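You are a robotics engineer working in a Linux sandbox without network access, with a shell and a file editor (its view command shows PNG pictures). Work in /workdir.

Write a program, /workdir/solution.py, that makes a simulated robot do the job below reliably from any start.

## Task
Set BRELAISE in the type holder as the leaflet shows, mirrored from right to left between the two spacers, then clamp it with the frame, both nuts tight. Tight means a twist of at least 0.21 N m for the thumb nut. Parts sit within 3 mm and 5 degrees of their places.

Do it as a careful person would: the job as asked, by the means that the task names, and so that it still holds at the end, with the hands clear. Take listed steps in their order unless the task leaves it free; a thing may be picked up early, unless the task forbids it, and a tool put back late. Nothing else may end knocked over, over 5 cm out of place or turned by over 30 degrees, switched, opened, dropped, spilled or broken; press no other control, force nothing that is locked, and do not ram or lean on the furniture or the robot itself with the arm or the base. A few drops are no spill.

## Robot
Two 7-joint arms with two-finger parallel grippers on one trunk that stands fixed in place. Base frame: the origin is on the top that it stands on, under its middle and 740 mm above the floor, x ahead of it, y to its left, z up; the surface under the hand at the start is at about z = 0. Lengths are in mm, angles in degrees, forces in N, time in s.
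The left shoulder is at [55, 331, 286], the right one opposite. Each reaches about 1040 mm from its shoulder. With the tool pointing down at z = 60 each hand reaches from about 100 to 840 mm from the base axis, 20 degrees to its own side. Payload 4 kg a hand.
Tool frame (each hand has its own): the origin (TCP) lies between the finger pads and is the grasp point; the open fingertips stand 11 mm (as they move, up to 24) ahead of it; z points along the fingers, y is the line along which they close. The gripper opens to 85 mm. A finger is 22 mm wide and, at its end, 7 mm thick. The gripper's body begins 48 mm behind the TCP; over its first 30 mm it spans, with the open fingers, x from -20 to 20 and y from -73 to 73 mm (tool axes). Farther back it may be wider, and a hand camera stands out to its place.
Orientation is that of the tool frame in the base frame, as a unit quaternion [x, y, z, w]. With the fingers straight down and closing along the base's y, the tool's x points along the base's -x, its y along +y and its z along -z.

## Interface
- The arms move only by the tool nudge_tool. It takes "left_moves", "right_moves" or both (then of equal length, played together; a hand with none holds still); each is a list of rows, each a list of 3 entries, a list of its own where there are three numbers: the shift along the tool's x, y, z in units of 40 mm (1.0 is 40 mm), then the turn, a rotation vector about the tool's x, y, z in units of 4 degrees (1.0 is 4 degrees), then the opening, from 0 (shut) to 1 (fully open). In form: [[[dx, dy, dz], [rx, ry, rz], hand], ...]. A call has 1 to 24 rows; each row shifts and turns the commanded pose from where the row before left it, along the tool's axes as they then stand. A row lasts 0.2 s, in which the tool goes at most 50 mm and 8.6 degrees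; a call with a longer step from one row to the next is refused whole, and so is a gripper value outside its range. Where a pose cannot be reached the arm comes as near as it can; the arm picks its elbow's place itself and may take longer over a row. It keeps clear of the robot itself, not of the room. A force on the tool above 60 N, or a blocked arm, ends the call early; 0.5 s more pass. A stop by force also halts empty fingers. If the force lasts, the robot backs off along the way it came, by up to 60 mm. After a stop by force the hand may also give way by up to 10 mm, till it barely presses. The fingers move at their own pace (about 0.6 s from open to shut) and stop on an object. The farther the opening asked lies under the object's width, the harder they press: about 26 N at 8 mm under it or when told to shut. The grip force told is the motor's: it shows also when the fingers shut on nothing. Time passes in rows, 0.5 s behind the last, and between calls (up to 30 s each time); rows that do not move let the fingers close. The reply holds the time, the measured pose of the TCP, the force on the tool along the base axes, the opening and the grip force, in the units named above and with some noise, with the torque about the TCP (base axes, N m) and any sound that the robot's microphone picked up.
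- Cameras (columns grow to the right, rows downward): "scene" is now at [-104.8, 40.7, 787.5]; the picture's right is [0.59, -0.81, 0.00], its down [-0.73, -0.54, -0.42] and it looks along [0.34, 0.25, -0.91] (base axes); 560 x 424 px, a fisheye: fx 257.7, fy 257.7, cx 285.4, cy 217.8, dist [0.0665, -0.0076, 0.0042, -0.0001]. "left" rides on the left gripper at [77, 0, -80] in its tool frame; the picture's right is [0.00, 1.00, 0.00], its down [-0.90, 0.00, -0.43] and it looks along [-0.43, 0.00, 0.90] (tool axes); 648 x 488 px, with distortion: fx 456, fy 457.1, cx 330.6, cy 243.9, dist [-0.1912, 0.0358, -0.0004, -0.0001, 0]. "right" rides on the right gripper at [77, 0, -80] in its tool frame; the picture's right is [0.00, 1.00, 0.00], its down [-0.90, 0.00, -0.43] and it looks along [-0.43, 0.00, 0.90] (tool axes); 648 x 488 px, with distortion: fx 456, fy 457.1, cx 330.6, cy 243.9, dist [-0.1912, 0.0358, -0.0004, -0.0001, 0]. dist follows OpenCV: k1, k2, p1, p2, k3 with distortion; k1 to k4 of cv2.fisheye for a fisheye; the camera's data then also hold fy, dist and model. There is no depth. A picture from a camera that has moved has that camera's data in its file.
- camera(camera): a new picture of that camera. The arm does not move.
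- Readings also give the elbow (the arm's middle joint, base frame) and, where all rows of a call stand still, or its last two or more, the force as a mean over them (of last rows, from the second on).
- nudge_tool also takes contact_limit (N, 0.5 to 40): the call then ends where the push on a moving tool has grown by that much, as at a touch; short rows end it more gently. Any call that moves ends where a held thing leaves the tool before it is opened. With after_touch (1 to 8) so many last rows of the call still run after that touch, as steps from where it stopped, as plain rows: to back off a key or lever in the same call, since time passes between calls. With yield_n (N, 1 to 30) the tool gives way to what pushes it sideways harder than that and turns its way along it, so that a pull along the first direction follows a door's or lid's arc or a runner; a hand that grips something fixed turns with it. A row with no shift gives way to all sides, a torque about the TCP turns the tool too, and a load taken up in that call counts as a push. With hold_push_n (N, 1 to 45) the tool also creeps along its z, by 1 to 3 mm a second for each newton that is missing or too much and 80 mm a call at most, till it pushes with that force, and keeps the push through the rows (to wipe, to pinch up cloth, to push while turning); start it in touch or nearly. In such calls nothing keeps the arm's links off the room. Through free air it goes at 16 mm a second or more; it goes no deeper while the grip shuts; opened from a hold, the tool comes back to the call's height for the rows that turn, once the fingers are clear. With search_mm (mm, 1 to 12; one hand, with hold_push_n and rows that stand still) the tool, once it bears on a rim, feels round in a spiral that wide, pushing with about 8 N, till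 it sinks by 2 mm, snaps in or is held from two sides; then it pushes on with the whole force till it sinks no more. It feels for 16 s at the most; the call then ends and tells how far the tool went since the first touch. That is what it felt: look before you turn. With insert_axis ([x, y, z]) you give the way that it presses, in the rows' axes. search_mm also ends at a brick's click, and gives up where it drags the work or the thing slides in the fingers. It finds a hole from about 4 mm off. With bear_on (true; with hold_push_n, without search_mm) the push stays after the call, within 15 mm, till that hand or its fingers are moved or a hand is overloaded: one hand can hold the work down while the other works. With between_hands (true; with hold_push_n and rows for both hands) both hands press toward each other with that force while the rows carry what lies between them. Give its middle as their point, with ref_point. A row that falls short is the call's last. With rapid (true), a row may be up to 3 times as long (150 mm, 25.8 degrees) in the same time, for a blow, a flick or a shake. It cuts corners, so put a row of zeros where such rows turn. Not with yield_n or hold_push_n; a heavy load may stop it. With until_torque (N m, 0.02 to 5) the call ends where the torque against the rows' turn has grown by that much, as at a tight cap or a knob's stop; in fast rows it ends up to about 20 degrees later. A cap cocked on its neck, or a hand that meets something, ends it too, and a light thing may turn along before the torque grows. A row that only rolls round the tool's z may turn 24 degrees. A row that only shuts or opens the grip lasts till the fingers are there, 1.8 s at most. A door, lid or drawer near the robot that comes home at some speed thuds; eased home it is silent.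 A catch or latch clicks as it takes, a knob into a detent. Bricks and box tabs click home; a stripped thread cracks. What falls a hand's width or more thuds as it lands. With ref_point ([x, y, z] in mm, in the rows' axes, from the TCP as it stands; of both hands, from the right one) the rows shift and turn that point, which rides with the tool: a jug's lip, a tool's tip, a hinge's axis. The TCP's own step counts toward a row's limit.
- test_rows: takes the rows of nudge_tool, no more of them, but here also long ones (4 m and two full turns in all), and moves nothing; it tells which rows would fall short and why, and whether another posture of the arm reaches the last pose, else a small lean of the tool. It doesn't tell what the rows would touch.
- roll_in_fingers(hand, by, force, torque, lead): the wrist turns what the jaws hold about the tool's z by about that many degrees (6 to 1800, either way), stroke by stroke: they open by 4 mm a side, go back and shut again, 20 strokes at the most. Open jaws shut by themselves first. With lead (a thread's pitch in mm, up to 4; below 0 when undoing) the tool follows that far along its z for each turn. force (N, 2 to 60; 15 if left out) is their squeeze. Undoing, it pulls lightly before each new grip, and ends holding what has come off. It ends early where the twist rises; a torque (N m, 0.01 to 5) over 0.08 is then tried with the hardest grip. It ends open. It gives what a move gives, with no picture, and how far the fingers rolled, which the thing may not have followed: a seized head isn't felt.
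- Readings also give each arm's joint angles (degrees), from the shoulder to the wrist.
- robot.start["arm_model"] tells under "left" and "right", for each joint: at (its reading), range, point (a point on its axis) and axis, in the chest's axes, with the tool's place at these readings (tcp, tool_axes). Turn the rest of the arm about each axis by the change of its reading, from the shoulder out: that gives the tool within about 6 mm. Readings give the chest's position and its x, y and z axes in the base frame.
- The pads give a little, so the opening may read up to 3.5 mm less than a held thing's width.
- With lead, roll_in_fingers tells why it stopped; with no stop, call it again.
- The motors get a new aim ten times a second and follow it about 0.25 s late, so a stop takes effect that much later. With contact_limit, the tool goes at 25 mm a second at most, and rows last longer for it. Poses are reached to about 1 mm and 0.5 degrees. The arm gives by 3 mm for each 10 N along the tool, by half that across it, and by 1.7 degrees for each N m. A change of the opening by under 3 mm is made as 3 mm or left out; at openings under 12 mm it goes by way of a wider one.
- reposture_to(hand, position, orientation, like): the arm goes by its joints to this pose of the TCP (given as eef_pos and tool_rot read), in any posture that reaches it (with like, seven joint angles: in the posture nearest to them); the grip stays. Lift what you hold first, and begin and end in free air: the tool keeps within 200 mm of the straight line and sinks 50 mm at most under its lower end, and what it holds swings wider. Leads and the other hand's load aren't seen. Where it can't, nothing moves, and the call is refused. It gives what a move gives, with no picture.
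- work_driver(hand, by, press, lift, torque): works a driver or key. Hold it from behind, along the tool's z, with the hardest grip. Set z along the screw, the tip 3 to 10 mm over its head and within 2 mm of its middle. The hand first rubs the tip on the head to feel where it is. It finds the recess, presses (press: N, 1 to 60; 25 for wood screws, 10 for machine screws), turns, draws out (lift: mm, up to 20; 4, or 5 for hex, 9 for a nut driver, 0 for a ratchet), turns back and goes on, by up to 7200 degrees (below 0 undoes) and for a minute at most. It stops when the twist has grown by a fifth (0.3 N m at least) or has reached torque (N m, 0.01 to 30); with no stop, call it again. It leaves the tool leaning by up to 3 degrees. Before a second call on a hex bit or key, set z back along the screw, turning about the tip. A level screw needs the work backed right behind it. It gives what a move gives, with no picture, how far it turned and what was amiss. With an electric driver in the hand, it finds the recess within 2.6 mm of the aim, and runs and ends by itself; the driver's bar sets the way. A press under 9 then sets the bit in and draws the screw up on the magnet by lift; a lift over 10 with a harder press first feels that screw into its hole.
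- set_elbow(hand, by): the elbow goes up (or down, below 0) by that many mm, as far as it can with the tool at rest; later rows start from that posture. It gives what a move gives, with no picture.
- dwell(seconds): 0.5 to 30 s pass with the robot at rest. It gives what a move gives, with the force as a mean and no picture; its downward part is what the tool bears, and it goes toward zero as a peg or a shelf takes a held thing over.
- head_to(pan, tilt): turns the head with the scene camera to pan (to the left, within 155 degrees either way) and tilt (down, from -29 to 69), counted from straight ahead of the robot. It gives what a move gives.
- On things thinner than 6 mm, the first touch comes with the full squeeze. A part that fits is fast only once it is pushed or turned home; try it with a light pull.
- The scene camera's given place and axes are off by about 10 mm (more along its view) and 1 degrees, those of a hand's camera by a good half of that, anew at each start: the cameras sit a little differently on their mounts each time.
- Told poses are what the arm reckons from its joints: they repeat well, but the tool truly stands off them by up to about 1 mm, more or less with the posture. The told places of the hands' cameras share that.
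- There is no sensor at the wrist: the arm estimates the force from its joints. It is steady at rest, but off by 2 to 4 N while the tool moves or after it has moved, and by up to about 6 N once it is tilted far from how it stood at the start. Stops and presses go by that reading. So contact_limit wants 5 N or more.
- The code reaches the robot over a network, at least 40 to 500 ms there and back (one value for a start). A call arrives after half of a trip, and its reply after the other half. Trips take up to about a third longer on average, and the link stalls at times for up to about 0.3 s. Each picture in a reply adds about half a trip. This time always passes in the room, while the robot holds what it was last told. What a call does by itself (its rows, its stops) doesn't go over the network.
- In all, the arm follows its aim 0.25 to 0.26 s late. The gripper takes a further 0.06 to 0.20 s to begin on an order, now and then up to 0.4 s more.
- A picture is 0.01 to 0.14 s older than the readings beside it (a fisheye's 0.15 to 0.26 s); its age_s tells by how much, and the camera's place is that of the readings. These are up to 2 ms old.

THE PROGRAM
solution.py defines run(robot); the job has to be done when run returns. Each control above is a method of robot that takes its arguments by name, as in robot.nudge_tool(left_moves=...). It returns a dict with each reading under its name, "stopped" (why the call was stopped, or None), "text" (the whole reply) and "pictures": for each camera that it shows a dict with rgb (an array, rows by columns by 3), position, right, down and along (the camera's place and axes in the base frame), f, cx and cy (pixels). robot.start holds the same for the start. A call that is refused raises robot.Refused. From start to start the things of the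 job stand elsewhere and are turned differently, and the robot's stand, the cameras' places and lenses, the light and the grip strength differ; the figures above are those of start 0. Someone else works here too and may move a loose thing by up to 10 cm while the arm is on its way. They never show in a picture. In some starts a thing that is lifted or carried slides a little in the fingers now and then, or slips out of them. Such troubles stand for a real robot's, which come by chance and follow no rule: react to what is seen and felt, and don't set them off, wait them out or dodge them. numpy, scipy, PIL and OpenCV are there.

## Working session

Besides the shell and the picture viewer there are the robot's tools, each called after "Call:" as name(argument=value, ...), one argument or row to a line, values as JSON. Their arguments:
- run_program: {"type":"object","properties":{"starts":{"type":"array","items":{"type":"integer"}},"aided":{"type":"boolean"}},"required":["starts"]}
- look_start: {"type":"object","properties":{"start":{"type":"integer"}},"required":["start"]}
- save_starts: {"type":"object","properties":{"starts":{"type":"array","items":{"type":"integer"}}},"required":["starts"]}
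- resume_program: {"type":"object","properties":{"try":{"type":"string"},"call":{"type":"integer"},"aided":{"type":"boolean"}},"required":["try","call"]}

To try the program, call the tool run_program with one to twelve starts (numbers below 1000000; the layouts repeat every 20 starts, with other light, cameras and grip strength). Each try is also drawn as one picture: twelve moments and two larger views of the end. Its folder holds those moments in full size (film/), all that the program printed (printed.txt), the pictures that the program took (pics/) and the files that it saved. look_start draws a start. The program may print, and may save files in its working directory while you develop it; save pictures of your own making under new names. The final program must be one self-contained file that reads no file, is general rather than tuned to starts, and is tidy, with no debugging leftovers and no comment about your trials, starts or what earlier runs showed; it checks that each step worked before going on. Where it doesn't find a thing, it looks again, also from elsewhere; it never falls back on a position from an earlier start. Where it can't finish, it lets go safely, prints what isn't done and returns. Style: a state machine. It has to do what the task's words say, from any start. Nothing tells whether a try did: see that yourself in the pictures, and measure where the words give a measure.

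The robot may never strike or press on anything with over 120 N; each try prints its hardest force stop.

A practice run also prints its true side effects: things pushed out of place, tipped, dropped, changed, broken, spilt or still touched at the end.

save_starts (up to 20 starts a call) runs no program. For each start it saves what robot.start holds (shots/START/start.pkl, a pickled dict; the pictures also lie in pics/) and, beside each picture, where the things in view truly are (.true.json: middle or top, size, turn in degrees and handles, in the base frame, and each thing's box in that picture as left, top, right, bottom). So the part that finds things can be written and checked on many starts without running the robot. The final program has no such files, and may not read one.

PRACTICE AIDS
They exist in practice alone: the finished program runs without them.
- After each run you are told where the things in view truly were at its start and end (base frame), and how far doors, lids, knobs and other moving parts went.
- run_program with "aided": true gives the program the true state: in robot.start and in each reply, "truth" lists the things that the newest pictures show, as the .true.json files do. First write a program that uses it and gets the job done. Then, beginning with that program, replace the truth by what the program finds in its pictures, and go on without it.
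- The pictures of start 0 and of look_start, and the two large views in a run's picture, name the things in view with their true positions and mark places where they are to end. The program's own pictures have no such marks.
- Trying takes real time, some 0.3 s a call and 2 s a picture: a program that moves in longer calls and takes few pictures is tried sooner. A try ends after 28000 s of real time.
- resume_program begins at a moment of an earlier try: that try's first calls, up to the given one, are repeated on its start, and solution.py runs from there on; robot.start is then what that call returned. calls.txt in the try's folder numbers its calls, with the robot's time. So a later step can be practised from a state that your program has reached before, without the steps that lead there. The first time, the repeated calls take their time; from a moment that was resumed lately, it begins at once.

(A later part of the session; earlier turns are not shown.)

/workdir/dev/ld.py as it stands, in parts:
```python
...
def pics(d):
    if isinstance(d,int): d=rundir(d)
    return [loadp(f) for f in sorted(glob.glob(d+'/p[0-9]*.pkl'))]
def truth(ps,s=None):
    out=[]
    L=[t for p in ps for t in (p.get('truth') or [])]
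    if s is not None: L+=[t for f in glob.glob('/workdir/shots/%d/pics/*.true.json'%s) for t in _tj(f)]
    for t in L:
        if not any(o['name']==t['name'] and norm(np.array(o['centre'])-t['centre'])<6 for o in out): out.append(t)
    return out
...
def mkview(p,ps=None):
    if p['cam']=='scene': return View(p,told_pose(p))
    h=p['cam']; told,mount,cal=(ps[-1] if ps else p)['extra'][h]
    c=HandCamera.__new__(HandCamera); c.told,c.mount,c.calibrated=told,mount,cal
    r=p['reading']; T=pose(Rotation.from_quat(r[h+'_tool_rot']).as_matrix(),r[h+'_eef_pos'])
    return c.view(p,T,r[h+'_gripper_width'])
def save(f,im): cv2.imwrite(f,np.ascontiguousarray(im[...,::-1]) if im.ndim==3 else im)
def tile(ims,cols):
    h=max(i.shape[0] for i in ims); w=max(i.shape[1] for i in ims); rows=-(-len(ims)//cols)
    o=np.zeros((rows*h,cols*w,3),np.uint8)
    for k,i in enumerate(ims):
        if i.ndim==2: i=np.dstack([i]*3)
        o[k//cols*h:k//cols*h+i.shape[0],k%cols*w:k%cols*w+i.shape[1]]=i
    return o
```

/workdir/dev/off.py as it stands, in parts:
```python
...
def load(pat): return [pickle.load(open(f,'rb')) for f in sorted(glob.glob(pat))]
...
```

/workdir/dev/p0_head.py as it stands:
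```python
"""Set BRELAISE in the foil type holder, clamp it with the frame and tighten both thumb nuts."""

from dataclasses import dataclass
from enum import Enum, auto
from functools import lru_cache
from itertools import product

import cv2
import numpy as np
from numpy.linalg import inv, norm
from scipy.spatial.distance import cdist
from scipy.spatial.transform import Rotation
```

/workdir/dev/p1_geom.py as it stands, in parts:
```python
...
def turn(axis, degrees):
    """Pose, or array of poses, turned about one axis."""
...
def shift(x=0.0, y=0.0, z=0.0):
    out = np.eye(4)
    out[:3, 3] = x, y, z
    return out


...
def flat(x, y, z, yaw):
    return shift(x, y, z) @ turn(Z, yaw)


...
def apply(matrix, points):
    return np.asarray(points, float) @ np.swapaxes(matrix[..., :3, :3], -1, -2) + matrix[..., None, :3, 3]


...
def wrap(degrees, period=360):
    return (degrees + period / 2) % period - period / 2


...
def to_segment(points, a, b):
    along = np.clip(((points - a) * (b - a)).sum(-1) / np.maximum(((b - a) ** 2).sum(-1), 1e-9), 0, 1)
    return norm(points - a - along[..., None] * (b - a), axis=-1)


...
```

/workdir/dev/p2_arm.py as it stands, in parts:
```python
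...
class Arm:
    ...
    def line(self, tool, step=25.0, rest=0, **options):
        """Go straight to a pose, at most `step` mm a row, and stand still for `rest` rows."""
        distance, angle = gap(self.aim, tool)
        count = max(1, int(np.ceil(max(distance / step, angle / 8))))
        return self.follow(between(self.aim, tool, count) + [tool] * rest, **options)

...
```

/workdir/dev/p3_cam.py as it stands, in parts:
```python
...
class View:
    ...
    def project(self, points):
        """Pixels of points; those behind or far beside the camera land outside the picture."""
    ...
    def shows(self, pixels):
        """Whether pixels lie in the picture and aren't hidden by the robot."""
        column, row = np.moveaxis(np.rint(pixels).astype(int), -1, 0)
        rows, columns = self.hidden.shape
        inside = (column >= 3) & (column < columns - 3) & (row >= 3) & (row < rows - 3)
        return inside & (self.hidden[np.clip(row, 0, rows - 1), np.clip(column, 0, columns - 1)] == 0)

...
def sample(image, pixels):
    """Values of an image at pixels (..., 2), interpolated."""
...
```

View /tmp/a.png

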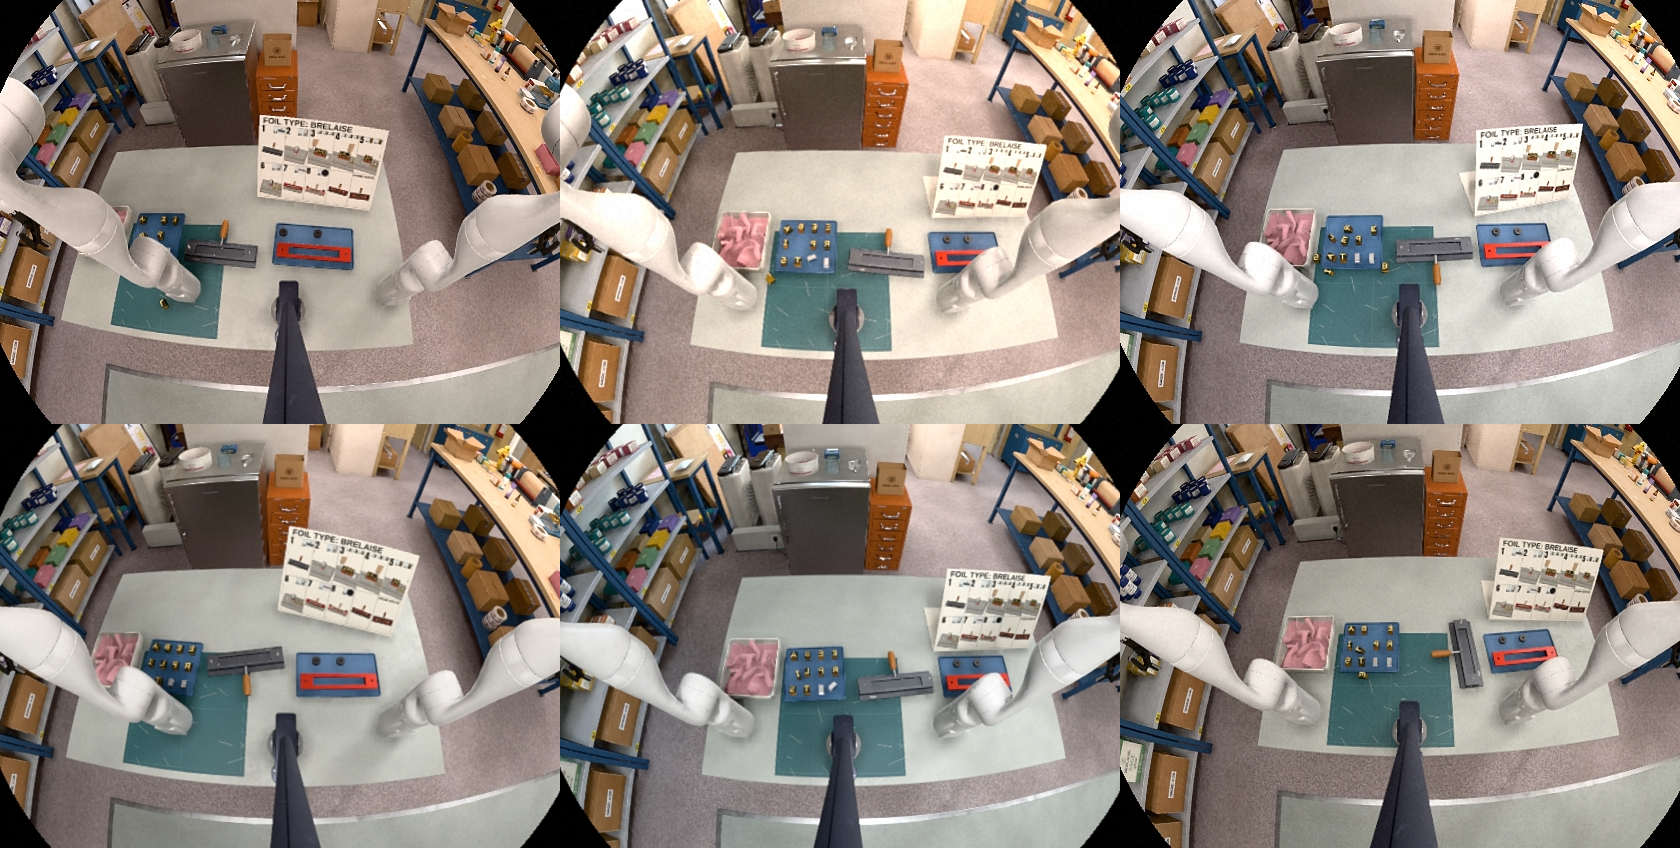

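View /tmp/b.png

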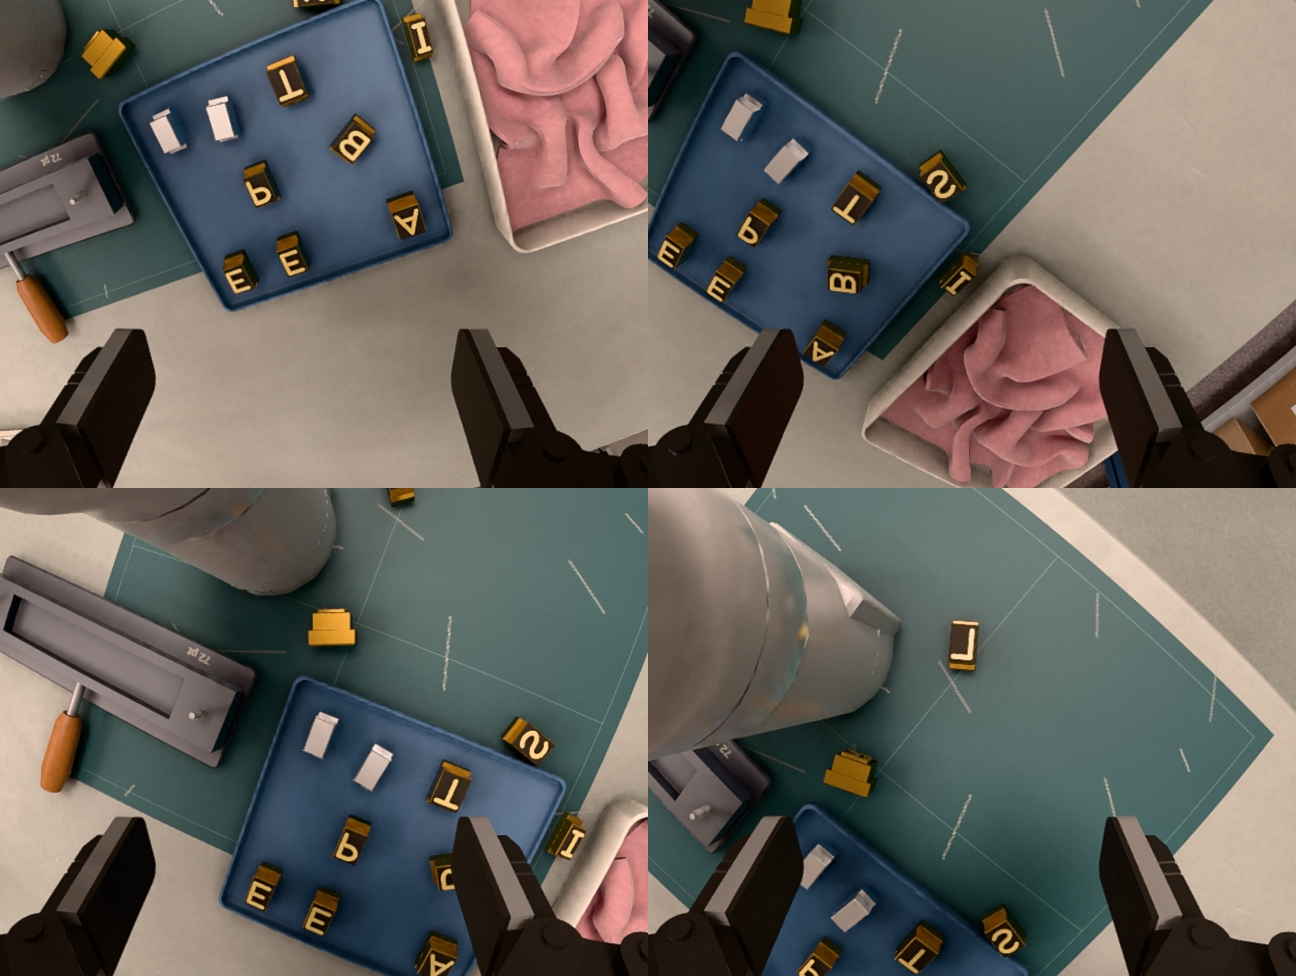

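```bash
cd /workdir/dev; cat > /tmp/gl.py <<'EOF'
from ld import *
from collections import defaultdict
RES=0.125; N=(304,240)
U,V=np.meshgrid((np.arange(N[1])-(N[1]-1)/2)*RES,-(np.arange(N[0])-(N[0]-1)/2)*RES)
acc=defaultdict(list)
for s in range(20):
    ps=pics(s); T=truth(ps,s)
    for p in ps:
        if p['cam']=='scene' or not ps[-1]['extra'][p['cam']][2]: continue
        v=mkview(p,ps)
        for t in T:
            if ('letter' not in t['name'] and 'spacer' not in t['name']) or t['tilt']>3: continue
            top=t['foot_top_z'][1]
            M=flat(*t['centre'][:2],top,t['yaw'])
            d=v.camera[:3,3]-M[:3,3]
            if norm(d)>340 or d[2]/norm(d)<0.9: continue
            px=v.project(apply(M,np.stack([U,V,0*U],-1).reshape(-1,3))).reshape(*U.shape,2)
            if not v.shows(px).all(): continue
            im=cv2.remap(p['rgb'],px[...,0].astype('f'),px[...,1].astype('f'),cv2.INTER_CUBIC).astype('f')
            acc[t['name'][7] if 'letter' in t['name'] else '_'].append(im)
out=[];res={}
for k in 'brelaispt_':
    L=acc[k]; g=[im[...,1]/np.percentile(im[60:-60,40:-40,1],92) for im in L]
    ref=np.median(g,0); mask=np.zeros(N,np.uint8); mask[50:-50,35:-35]=1
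    for it in range(3):
        al=[];W=[]
        for a,im in zip(g,L):
            w=np.eye(2,3,dtype='f')
            try: cc,w=cv2.findTransformECC(ref.astype('f'),a.astype('f'),w,cv2.MOTION_EUCLIDEAN,(3,30,1e-4),mask,5)
            except: continue
            if cc<0.75: continue
            W.append(w@[(N[1]-1)/2,(N[0]-1)/2,1]-[(N[1]-1)/2,(N[0]-1)/2]); al.append(cv2.warpAffine(a,w,N[::-1],flags=cv2.INTER_LINEAR+cv2.WARP_INVERSE_MAP))
        m=np.median(W,0); ref=cv2.warpAffine(np.mean(al,0),np.array([[1,0,-m[0]],[0,1,-m[1]]]),N[::-1]) if 0 else np.mean(al,0)
    print(k,len(L),len(al),m*RES,np.std(W,0)*RES); res[k]=ref
    im=np.dstack([np.clip(ref*210,0,255).astype(np.uint8)]*3)
    for x in range(-10,11,5): cv2.line(im,(int(x/RES+N[1]/2),0),(int(x/RES+N[1]/2),N[0]),(0,120,255) if x else (255,0,0),1)
    for y in range(-15,16,5): cv2.line(im,(0,int(y/RES+N[0]/2)),(N[1],int(y/RES+N[0]/2)),(0,120,255) if y else (255,0,0),1)
    out.append(im)
pickle.dump(res,open('/tmp/glyphs.pkl','wb'))
save('/tmp/a.png',cv2.resize(tile(out,5),None,fx=1.3,fy=1.3))
EOF
PYTHONPATH=. python /tmp/gl.py
```

```text
Traceback (most recent call last):
  File "/tmp/gl.py", line 1, in <module>
    from ld import *
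  File "/workdir/dev/ld.py", line 3, in <module>
    import numpy as np, cv2
ModuleNotFoundError: No module named 'cv2'
```

View /tmp/a.png

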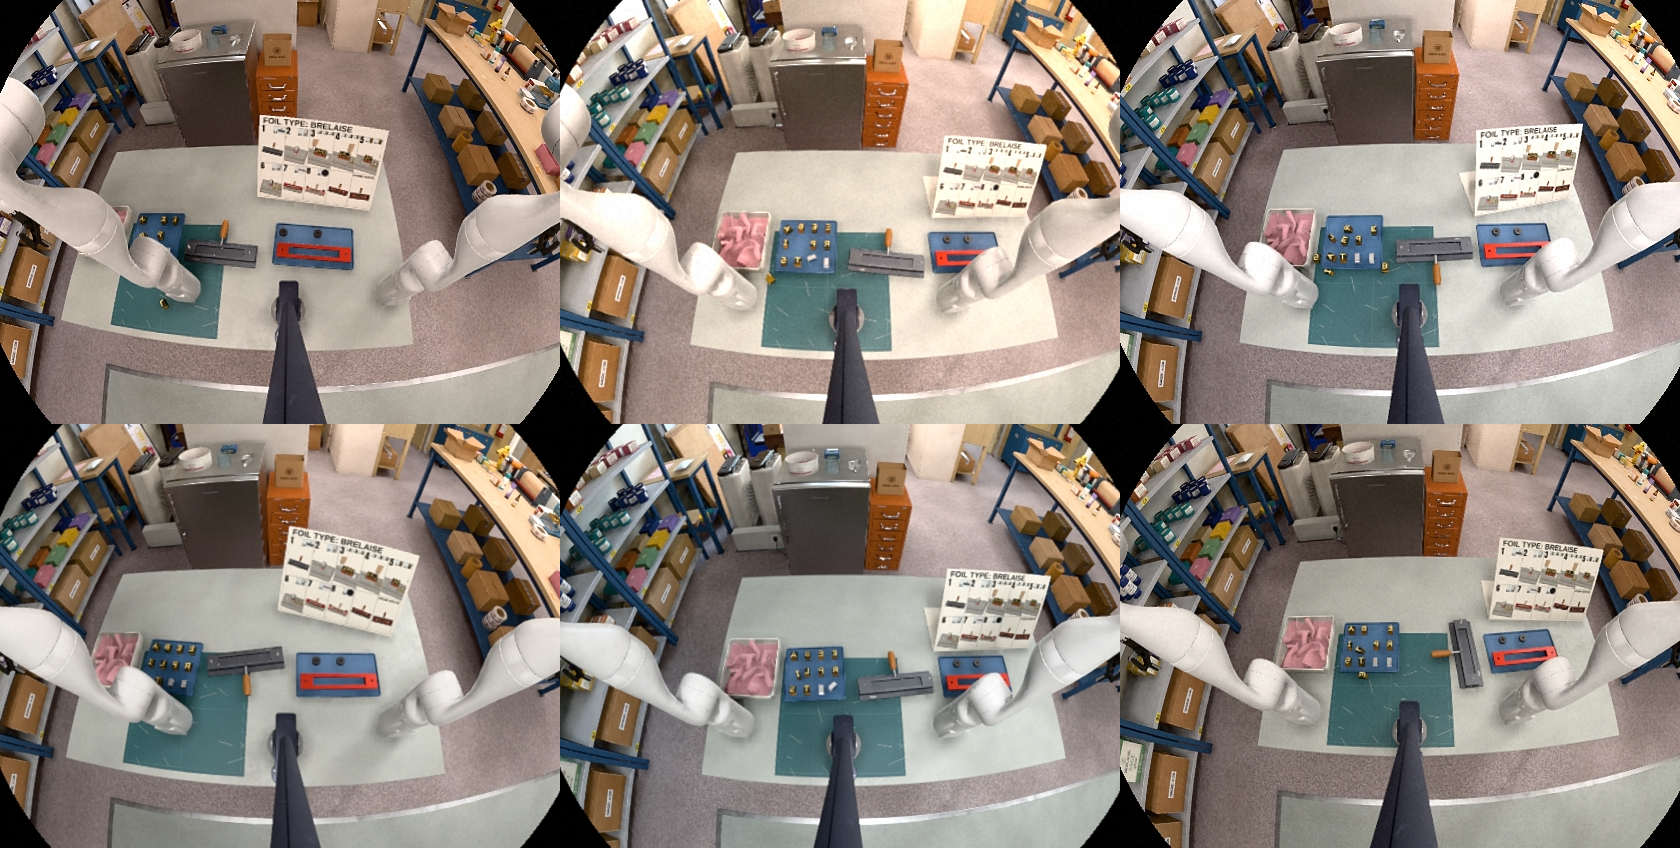

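```bash
cd /workdir/dev; python - < /tmp/gl.py
```

```text
b 19 19 [ 0.   -0.05] [0.73 0.54]
r 9 9 [-0.06 -0.09] [0.65 0.32]
e 18 17 [ 0.01 -0.08] [0.64 0.68]
l 27 27 [0.03 0.02] [0.57 0.57]
a 23 23 [0.06 0.  ] [0.71 0.49]
i 22 22 [-0.02 -0.02] [0.56 0.63]
s 37 37 [-0.03  0.03] [0.47 0.58]
p 13 13 [-0.11 -0.03] [0.65 0.55]
t 35 35 [-0.01 -0.01] [0.56 0.61]
_ 43 43 [ 0.02 -0.38] [0.67 0.91]
```

View /tmp/a.png

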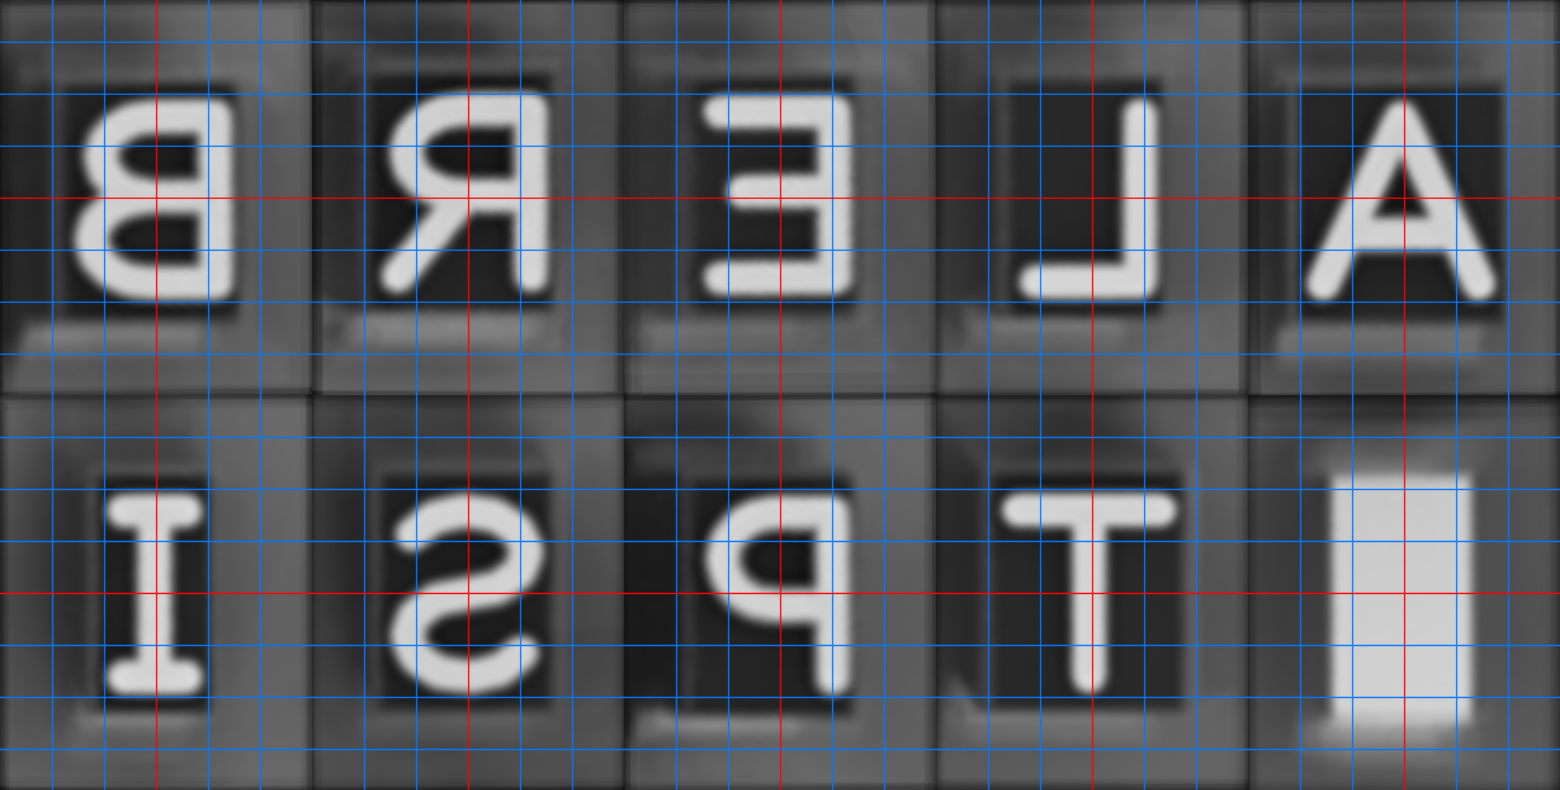

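```bash
cd /workdir/dev; cat > /tmp/gf.py <<'EOF'
from ld import *
from scipy.optimize import least_squares
from scipy.special import erf
G=pickle.load(open('/tmp/glyphs.pkl','rb'))
RES=0.125; N=(304,240)
U,V=np.meshgrid((np.arange(N[1])-(N[1]-1)/2)*RES,-(np.arange(N[0])-(N[0]-1)/2)*RES)
def bowl(x0,top,bot,xa,xb,n=9):
    a=np.linspace(np.pi/2,-np.pi/2,n); return [(x0,top)]+list(zip(xa+(xb-xa)*np.cos(a),(top+bot)/2+(top-bot)/2*np.sin(a)))+[(x0,bot)]
def S(q):
    P=np.r_[q[:14].reshape(-1,2),q[14:28].reshape(-1,2)]
    from scipy.interpolate import CubicSpline
    return [CubicSpline(np.arange(len(P)),P)(np.linspace(0,len(P)-1,40))]
h=[5.3,5.5,3,7.4,0,8,-3.5,7.2,-5.8,4.2,-4.5,1.6,-1.5,0.4]
M={'b':(18,[0.3,-1,5.3,-1,6],lambda q:[[(-6,-8),(-6,8)],bowl(-6,8,q[0],q[1],q[2]),bowl(-6,q[0],-8,q[3],q[4])]),
'r':(19,[-0.3,-1,6,-0.5,6.5],lambda q:[[(-6.5,-8),(-6.5,8)],bowl(-6.5,8,q[0],q[1],q[2]),[(q[3],q[0]),(q[4],-8)]]),
'p':(18,[-1,-1,6],lambda q:[[(-6,-8),(-6,8)],bowl(-6,8,q[0],q[1],q[2])]),
'e':(17,[5.5,3.3,0.3],lambda q:[[(q[0],8),(-5.5,8),(-5.5,-8),(q[0],-8)],[(-5.5,q[2]),(q[1],q[2])]]),
'l':(16,[5],lambda q:[[(-5,8),(-5,-8),(q[0],-8)]]),
'a':(21,[7.5,-3,4.5],lambda q:[[(-q[0],-8),(0,8),(q[0],-8)],[(-q[2],q[1]),(q[2],q[1])]]),
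'i':(12,[3,3],lambda q:[[(0,8),(0,-8)],[(-q[0],8),(q[0],8)],[(-q[1],-8),(q[1],-8)]]),
't':(20,[7],lambda q:[[(0,8),(0,-8)],[(-q[0],8),(q[0],8)]]),
's':(18,list(np.r_[h,-np.array(h).reshape(-1,2)[::-1].ravel()]),S)}
out=[]
for k,(w,q0,f) in M.items():
    m=(abs(U)<w/2-0.9)&(abs(V)<10.3); m[::2]=False; m[:,::2]=False; pts=np.c_[-U[m],V[m]]
    def img(x,pts=pts):
        a=x[2]*(k!='s'); p=(pts-x[:2]*(k!='s'))@np.array([[np.cos(a),-np.sin(a)],[np.sin(a),np.cos(a)]])/x[7]**(k!='s')
        d=np.min([to_segment(p,np.array(a_),np.array(b_)) for l in f(x[8:]) for a_,b_ in zip(l,l[1:])],0)
        return x[5]+x[6]*0.5*(1+erf((x[3]-d)/x[4]))
    x0=np.r_[0,0,0,1.6,0.6,0.2,0.8,1,q0]
    r=least_squares(lambda x:np.r_[img(x)-G[k][m],0.05*(x-x0)],x0)
    print(k,r.x[:8].round(3),r.x[8:].round(2),np.sqrt(np.mean(r.fun**2)).round(3))
    if k=='s':
        P=r.x[8:].reshape(-1,2); print((P[:7]+P[::-1][:7])/2); print(S(r.x[8:])[0][::3].round(1).tolist())
        a=G[k].astype('f'); b=a[::-1,::-1].copy(); mask=((abs(U)<8)&(abs(V)<10)).astype(np.uint8); cc,W=cv2.findTransformECC(a,b,np.eye(2,3,dtype='f'),cv2.MOTION_TRANSLATION,(3,50,1e-6),mask,1); print(cc,W)
        out.append(np.clip(128+600*(a-cv2.warpAffine(b,W,N[::-1],flags=cv2.INTER_LINEAR+cv2.WARP_INVERSE_MAP)),0,255).astype(np.uint8))
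# end faces
from collections import defaultdict
acc=defaultdict(list)
A,Zz=np.meshgrid(np.arange(-14,14,0.125),np.arange(28,-5,-0.125))
for s in range(20):
    ps=pics(s); T=truth(ps,s)
    for p in ps:
        if p['cam']=='scene' or not ps[-1]['extra'][p['cam']][2]: continue
        v=mkview(p,ps)
        for t in T:
            if 'letter' not in t['name'] or t['tilt']>3: continue
            Mx=flat(*t['centre'][:2],t['foot_top_z'][0],t['yaw']); d=apply(inv(Mx),[v.camera[:3,3]])[0]
            for nm,ax,sg,off in (('top',1,1,13.5),('bot',1,-1,13.5),('x+',0,1,t['size'][0]/2),('x-',0,-1,t['size'][0]/2)):
                if sg*d[ax]/norm(d)>0.5 and abs(d[1-ax])/norm(d)<0.35 and norm(d)<400:
                    Pn=np.stack([A,0*A+sg*off,Zz] if ax else [0*A+sg*off,A*1.4,Zz],-1)
                    px=v.project(apply(Mx,Pn.reshape(-1,3))).reshape(*A.shape,2)
                    if v.shows(px).all(): acc[nm].append((norm(d),cv2.remap(p['rgb'],px[...,0].astype('f'),px[...,1].astype('f'),cv2.INTER_CUBIC)))
print({k:len(v) for k,v in acc.items()})
for k in acc:
    out+=[np.clip(255*(i/255)**0.6,0,255).astype(np.uint8) for _,i in sorted(acc[k],key=lambda a:a[0])[:4]]
save('/tmp/a.png',tile(out,6))
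EOF
python - < /tmp/gf.py
```

```text
b [ 0.2  -0.21 -0.    1.65  0.68  0.14  0.86  1.  ] [0.32 0.11 5.07 0.35 6.01] 0.027
r [ 0.36  0.53 -0.    1.63  0.65  0.15  0.85  0.99] [-0.35 -0.02  5.58 -0.01  6.35] 0.032
p [ 0.74 -0.22 -0.    1.64  0.73  0.17  0.84  0.99] [-1.02 -0.34  4.77] 0.057
e [ 0.19  0.27 -0.    1.62  0.63  0.17  0.83  1.  ] [5.44 3.24 0.32] 0.029
l [ 0.28 -0.16 -0.    1.64  0.66  0.18  0.84  0.99] [4.99] 0.024
a [ 0.27 -0.29 -0.    1.62  0.57  0.17  0.83  0.99] [ 7.53 -3.25  4.53] 0.023
i [ 0.12 -0.12 -0.    1.62  0.6   0.17  0.85  1.  ] [2.88 2.9 ] 0.023
t [ 0.25 -0.    0.    1.6   0.55  0.2   0.81  0.99] [6.76] 0.029
s [0.   0.   0.   1.63 0.62 0.15 0.85 1.  ] [ 5.27  5.67  3.59  6.96  0.68  7.8  -3.49  6.96 -5.61  3.82 -3.73  1.03 -1.22  0.16  1.33 -0.32  3.9  -1.2   5.77 -3.93  3.83 -7.07 -0.27 -7.99 -3.25 -7.22 -5.09 -5.83] 0.024
[[ 0.09 -0.08]
 [ 0.17 -0.13]
 [ 0.2  -0.1 ]
 [ 0.17 -0.05]
 [ 0.08 -0.06]
 [ 0.09 -0.08]
 [ 0.05 -0.08]]
[[5.3, 5.7], [3.6, 7.0], [0.7, 7.8], [-3.5, 7.0], [-5.6, 3.8], [-3.7, 1.0], [-1.2, 0.2], [1.3, -0.3], [3.9, -1.2], [5.8, -3.9], [3.8, -7.1], [-0.3, -8.0], [-3.2, -7.2], [-5.1, -5.8]]
0.9988165157564657 [[ 1.    0.    1.54]
 [ 0.    1.   -1.41]]
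{'bot': 15, 'x-': 27, 'top': 35, 'x+': 4}
```

View /tmp/a.png

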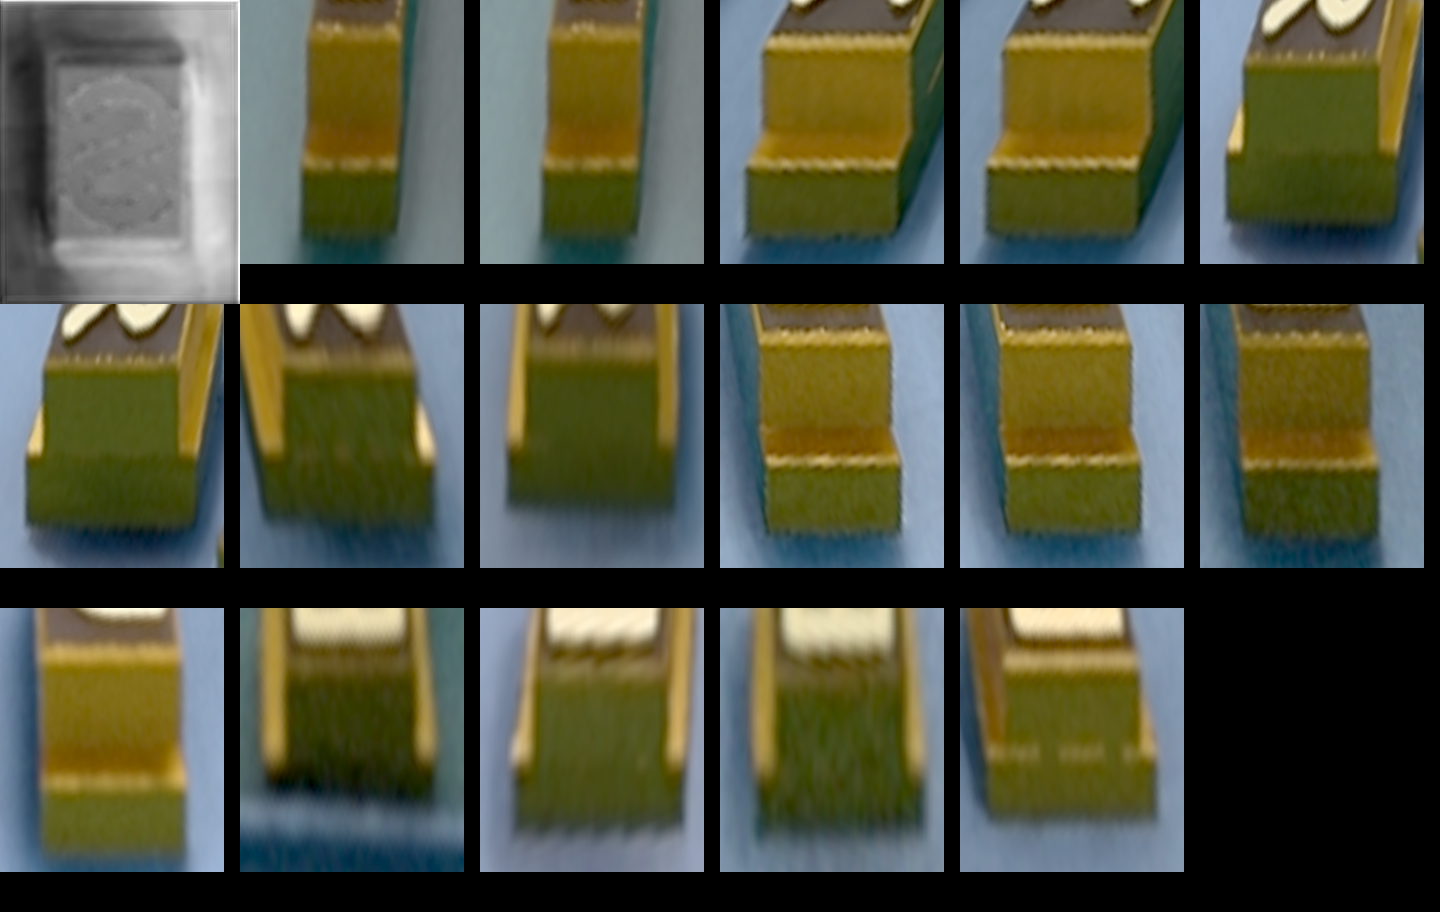

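```bash
cd /workdir/dev; cat > /tmp/fx.py <<'EOF'
from ld import *
def ort(v,M,sx,sy,res,grid=20):
    U,V=np.meshgrid(np.arange(-sx/2,sx/2,res),-np.arange(-sy/2,sy/2,res))
    px=v.project(apply(M,np.stack([U,V,0*U],-1).reshape(-1,3))).reshape(*U.shape,2)
    im=cv2.remap(v.rgb,px[...,0].astype('f'),px[...,1].astype('f'),cv2.INTER_CUBIC)
    for x in range(-400,400,grid):
        for y in range(-400,400,grid): cv2.circle(im,(int((x+sx/2)/res),int((sy/2-y)/res)),1 if x*y else 2,(255,0,255),-1)
    return im,v.shows(px).mean()
out=[]
for name,z,size,n in (('face cloth tray',40,(260,260),2),('brass type tray',11,(260,260),1),('type clamp tray',16,(300,260),1),('type holder',22,(300,260),2)):
    L=[]
    for s in range(20):
        ps=pics(s); T=[t for t in truth(ps,s) if t['name']==name]
        if not T: continue
        t=T[0]
        for p in ps[1:]:
            v=mkview(p,ps); M=flat(*t['centre'][:2],z,t['yaw'])
            if v.shows(v.project(M[:3,3])):
                im,sh=ort(v,M,*size,0.55); L.append((sh-0.0005*norm(v.camera[:2,3]-M[:2,3]),s,im,t['size'],apply(inv(M),[v.camera[:3,3]])[0]))
    L.sort(key=lambda a:-a[0]); out+=[a[2] for a in L[:n]]; print(name,[(a[1],a[3],a[4]) for a in L[:n]])
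save('/tmp/a.png',tile(out,3))
EOF
python - < /tmp/fx.py
```

```text
face cloth tray [(0, [190.0, 210.0, 40.0], array([ 208.94, -200.25,  260.97])), (0, [190.0, 210.0, 40.0], array([170.34, -86.28, 289.96]))]
brass type tray [(9, [200.0, 190.0, 11.0], array([-119.61,    3.06,  319.64]))]
type clamp tray [(0, [270.0, 150.0, 16.0], array([-120.57,   65.6 ,  318.53]))]
type holder [(3, [250.0, 158.0, 44.0], array([-39.  , 106.24, 312.24])), (12, [250.0, 158.0, 44.0], array([  52.27, -105.88,  313.17]))]
```

View /tmp/a.png

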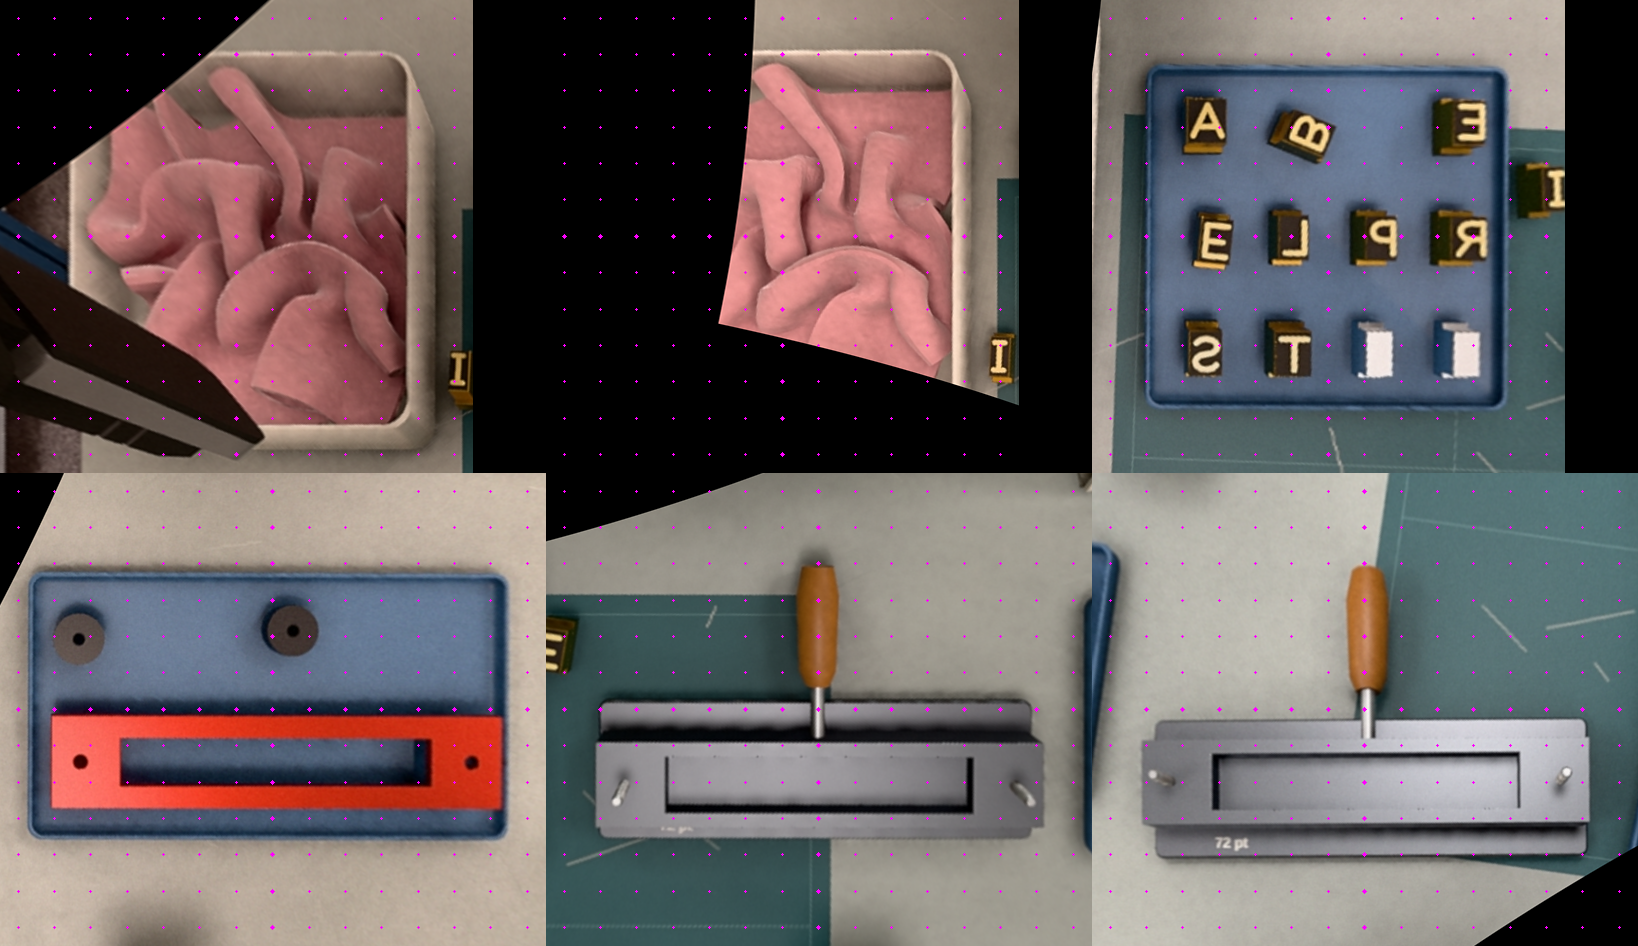

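```bash
cd /workdir/dev; cat > /tmp/cs.py <<'EOF'
from ld import *
from collections import defaultdict
acc=defaultdict(list)
for s in range(20):
    ps=pics(s); T=truth(ps,s); ref={}
    for p in ps:
        v=mkview(p,ps); c=p['cam']
        if c not in ref:
            if c=='scene':
                g=np.array([(x,y,0) for x in range(380,600,20) for y in range(150,400,20)]); ref[c]=np.median(sample(v.rgb.astype('f'),v.project(g)),0)
            else: ref[c]=np.median(v.rgb[100:280,200:450].reshape(-1,3),0)
            acc['ref'+c[0]].append(np.r_[ref[c]/ref[c][1]*100][[0,2]].tolist()+[ref[c][1]])
        hsv=cv2.cvtColor(v.rgb.astype('f')/ref[c].astype('f'),cv2.COLOR_RGB2HSV); hsv[...,0]=wrap(hsv[...,0]-90)+90; hsv[...,1:]*=100
        def add(n,M,pts):
            px=v.project(apply(M,pts)); ok=v.shows(px)
            ray=np.linspace(v.camera[:3,3],M[:3,3],40)
            if min(to_segment(ray,np.array([60,y,0]),np.array([60,y,330])).min() for y in (330,-330))<120: return
            if ok.any(): acc[n+('S' if c=='scene' else 'H')]+=hsv[np.rint(px[ok,1]).astype(int),np.rint(px[ok,0]).astype(int)].tolist()
        add('table',shift(440,250,0),[(x,y,0) for x in (-40,0,40,80) for y in (-60,0,60)])
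        for t in T:
            M=flat(*t['centre'][:2],0,t.get('yaw',0)); n=t['name']
            if c=='scene':
                d={'type holder':('orange',[(0,45,25)],lambda h:(abs(h[...,0]-25)<25)*h[...,1]),'clamp frame':('red',[(100,0,22)],lambda h:(abs(h[...,0])<15)*h[...,1]),'brass type tray':('blue',[(0,0,4)],lambda h:(abs(h[...,0]-215)<25)*h[...,1]),'face cloth tray':('pink',[(0,0,20)],lambda h:(abs(h[...,0]+10)<25)*h[...,1])}.get(n)
                if d:
                    x,y=np.rint(v.project(apply(M,d[1]))[0]).astype(int); h=hsv[y-10:y+10,x-10:x+10].reshape(-1,3); k=np.argsort(-d[2](h))[:40 if d[0] in('red','orange') else 200]; k=k[d[2](h)[k]>10]; acc[d[0]+'S']+=h[k].tolist()
                continue
            if n=='type holder': add('orange',M,[(x,y,28) for x in (-4,0,4) for y in (25,45,65)]); add('holder',M,[(x,y,25) for x in (-92,92) for y in (-30,-50)])
            if n=='clamp frame': add('red',M,[(x,y,22) for x in (-90,0,90) for y in (-19,19)])
            if n=='type clamp tray': add('blue',M,[(x,y,4) for x in (70,100) for y in (30,50)])
            if n=='face cloth tray': add('pink',M,[(x,y,20) for x in (-50,0,50) for y in (-50,0,50)])
            if n=='thumb nut': add('nut',M,[(8,0,19),(-8,0,19),(0,8,19)])
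            if n=='blank spacer': add('spacer',M,[(0,0,24),(0,6,24),(0,-6,24)])
            if 'letter' in n and t['tilt']==0:
                z=t['foot_top_z'][0]; add('brass',M,[(x,y,z+10) for x in (-4,0,4) for y in (-9,0,9)])
                if 'letter i' in n or 'letter t' in n: add('glyph',M,[(0,y,z+23) for y in (-4,0,4)])
                if 'letter l' in n: add('face',M,[(-2,3,z+20)])
for k in sorted(acc):
    a=np.array(acc[k]); print('%-8s'%k,len(a),*[np.percentile(a[:,i],[1,10,50,90,99]).round().astype(int) for i in range(3)])
EOF
python - < /tmp/cs.py
```

```text
blueH    126 [213 214 215 217 218] [36 39 42 45 46] [ 77  84  95 105 108]
blueS    3942 [210 212 214 215 217] [41 47 50 57 66] [44 66 78 87 92]
brassH   4440 [15 28 41 49 73] [ 16  26  53  98 100] [ 13  21  38 125 150]
faceH    35 [ 3 16 26 32 38] [15 18 27 43 49] [16 19 28 34 35]
glyphH   260 [38 41 43 55 73] [ 8 16 28 39 48] [ 69 110 129 148 156]
holderH  265 [-15 228 234 244 251] [ 5  8  9 10 28] [ 31  67  82 128 147]
nutH     278 [-85 -61 -33  16 269] [ 2  4  7 12 17] [25 31 41 50 58]
orangeH  538 [12 23 26 29 55] [ 1 30 59 72 80] [ 68  82  97 115 124]
orangeS  800 [25 27 28 31 33] [58 62 68 74 78] [ 54  72  91 105 112]
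pinkH    29 [-16 -15 -11  -8  -5] [23 27 31 38 45] [ 53  62  91 128 134]
pinkS    1400 [-15 -13 -10  -7  -1] [27 31 35 44 58] [ 46  57  74  93 106]
redH     265 [ 0  3  7  9 10] [48 61 83 90 94] [ 83 100 118 137 152]
redS     721 [-13  -5   3   6   9] [ 15  44  70  88 100] [ 22  61 125 145 155]
refl     20 [ 98  98 101 107 110] [89 91 95 98 99] [147 158 174 206 228]
refr     20 [ 96  98 102 106 109] [90 91 95 96 99] [152 157 180 194 207]
refs     20 [ 97  99 102 106 108] [88 90 94 97 99] [133 142 170 192 207]
spacerH  369 [-89 -84 237 265 270] [ 2  3  4  6 10] [ 77 111 135 151 166]
tableH   266 [-80 -18  98 219 256] [0 0 1 2 4] [ 69  83 101 113 126]
tableS   240 [-84 -40 138 230 262] [ 0  0  1  3 49] [ 65  98 102 106 115]
```

```bash
cd /workdir/dev; cat > /tmp/lf.py <<'EOF'
from ld import *
out=[]
for s in (0,2,4,12,15,19):
    ps=pics(s); t=[t for t in truth(ps,s) if 'leaflet' in t['name']][0]; v=mkview(ps[0])
    M=flat(*t['centre'][:2],0,t['yaw'])@shift(0,-96,0)@turn(X,55)
    U,V=np.meshgrid(np.arange(-260,260,1.),np.arange(380,-60,-1.))
    px=v.project(apply(M,np.stack([U,V,0*U],-1).reshape(-1,3))).reshape(*U.shape,2)
    im=cv2.remap(v.rgb,px[...,0].astype('f'),px[...,1].astype('f'),cv2.INTER_CUBIC)
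    cv2.rectangle(im,(50,380-322),(470,380),(0,0,255),1); out.append(im); print(t)
save('/tmp/a.png',tile(out,3))
EOF
python - < /tmp/lf.py
```

```text
{'name': 'foil type leaflet', 'centre': [482.0, -101.0, 133.0], 'size': [420.0, 193.0, 265.0], 'yaw': -97.0, 'tilt': 0, 'foot_top_z': [0.0, 265.0]}
{'name': 'foil type leaflet', 'centre': [469.0, -520.0, 133.0], 'size': [420.0, 193.0, 265.0], 'yaw': -94.0, 'tilt': 0, 'foot_top_z': [0.0, 265.0]}
{'name': 'foil type leaflet', 'centre': [456.0, -514.0, 133.0], 'size': [420.0, 193.0, 265.0], 'yaw': -88.0, 'tilt': 0, 'foot_top_z': [0.0, 265.0]}
{'name': 'foil type leaflet', 'centre': [507.0, -195.0, 133.0], 'size': [420.0, 193.0, 265.0], 'yaw': -104.0, 'tilt': 0, 'foot_top_z': [0.0, 265.0]}
{'name': 'foil type leaflet', 'centre': [543.0, -296.0, 133.0], 'size': [420.0, 193.0, 265.0], 'yaw': -90.0, 'tilt': 0, 'foot_top_z': [0.0, 265.0]}
{'name': 'foil type leaflet', 'centre': [487.0, -287.0, 133.0], 'size': [420.0, 193.0, 265.0], 'yaw': -108.0, 'tilt': 0, 'foot_top_z': [0.0, 265.0]}
```

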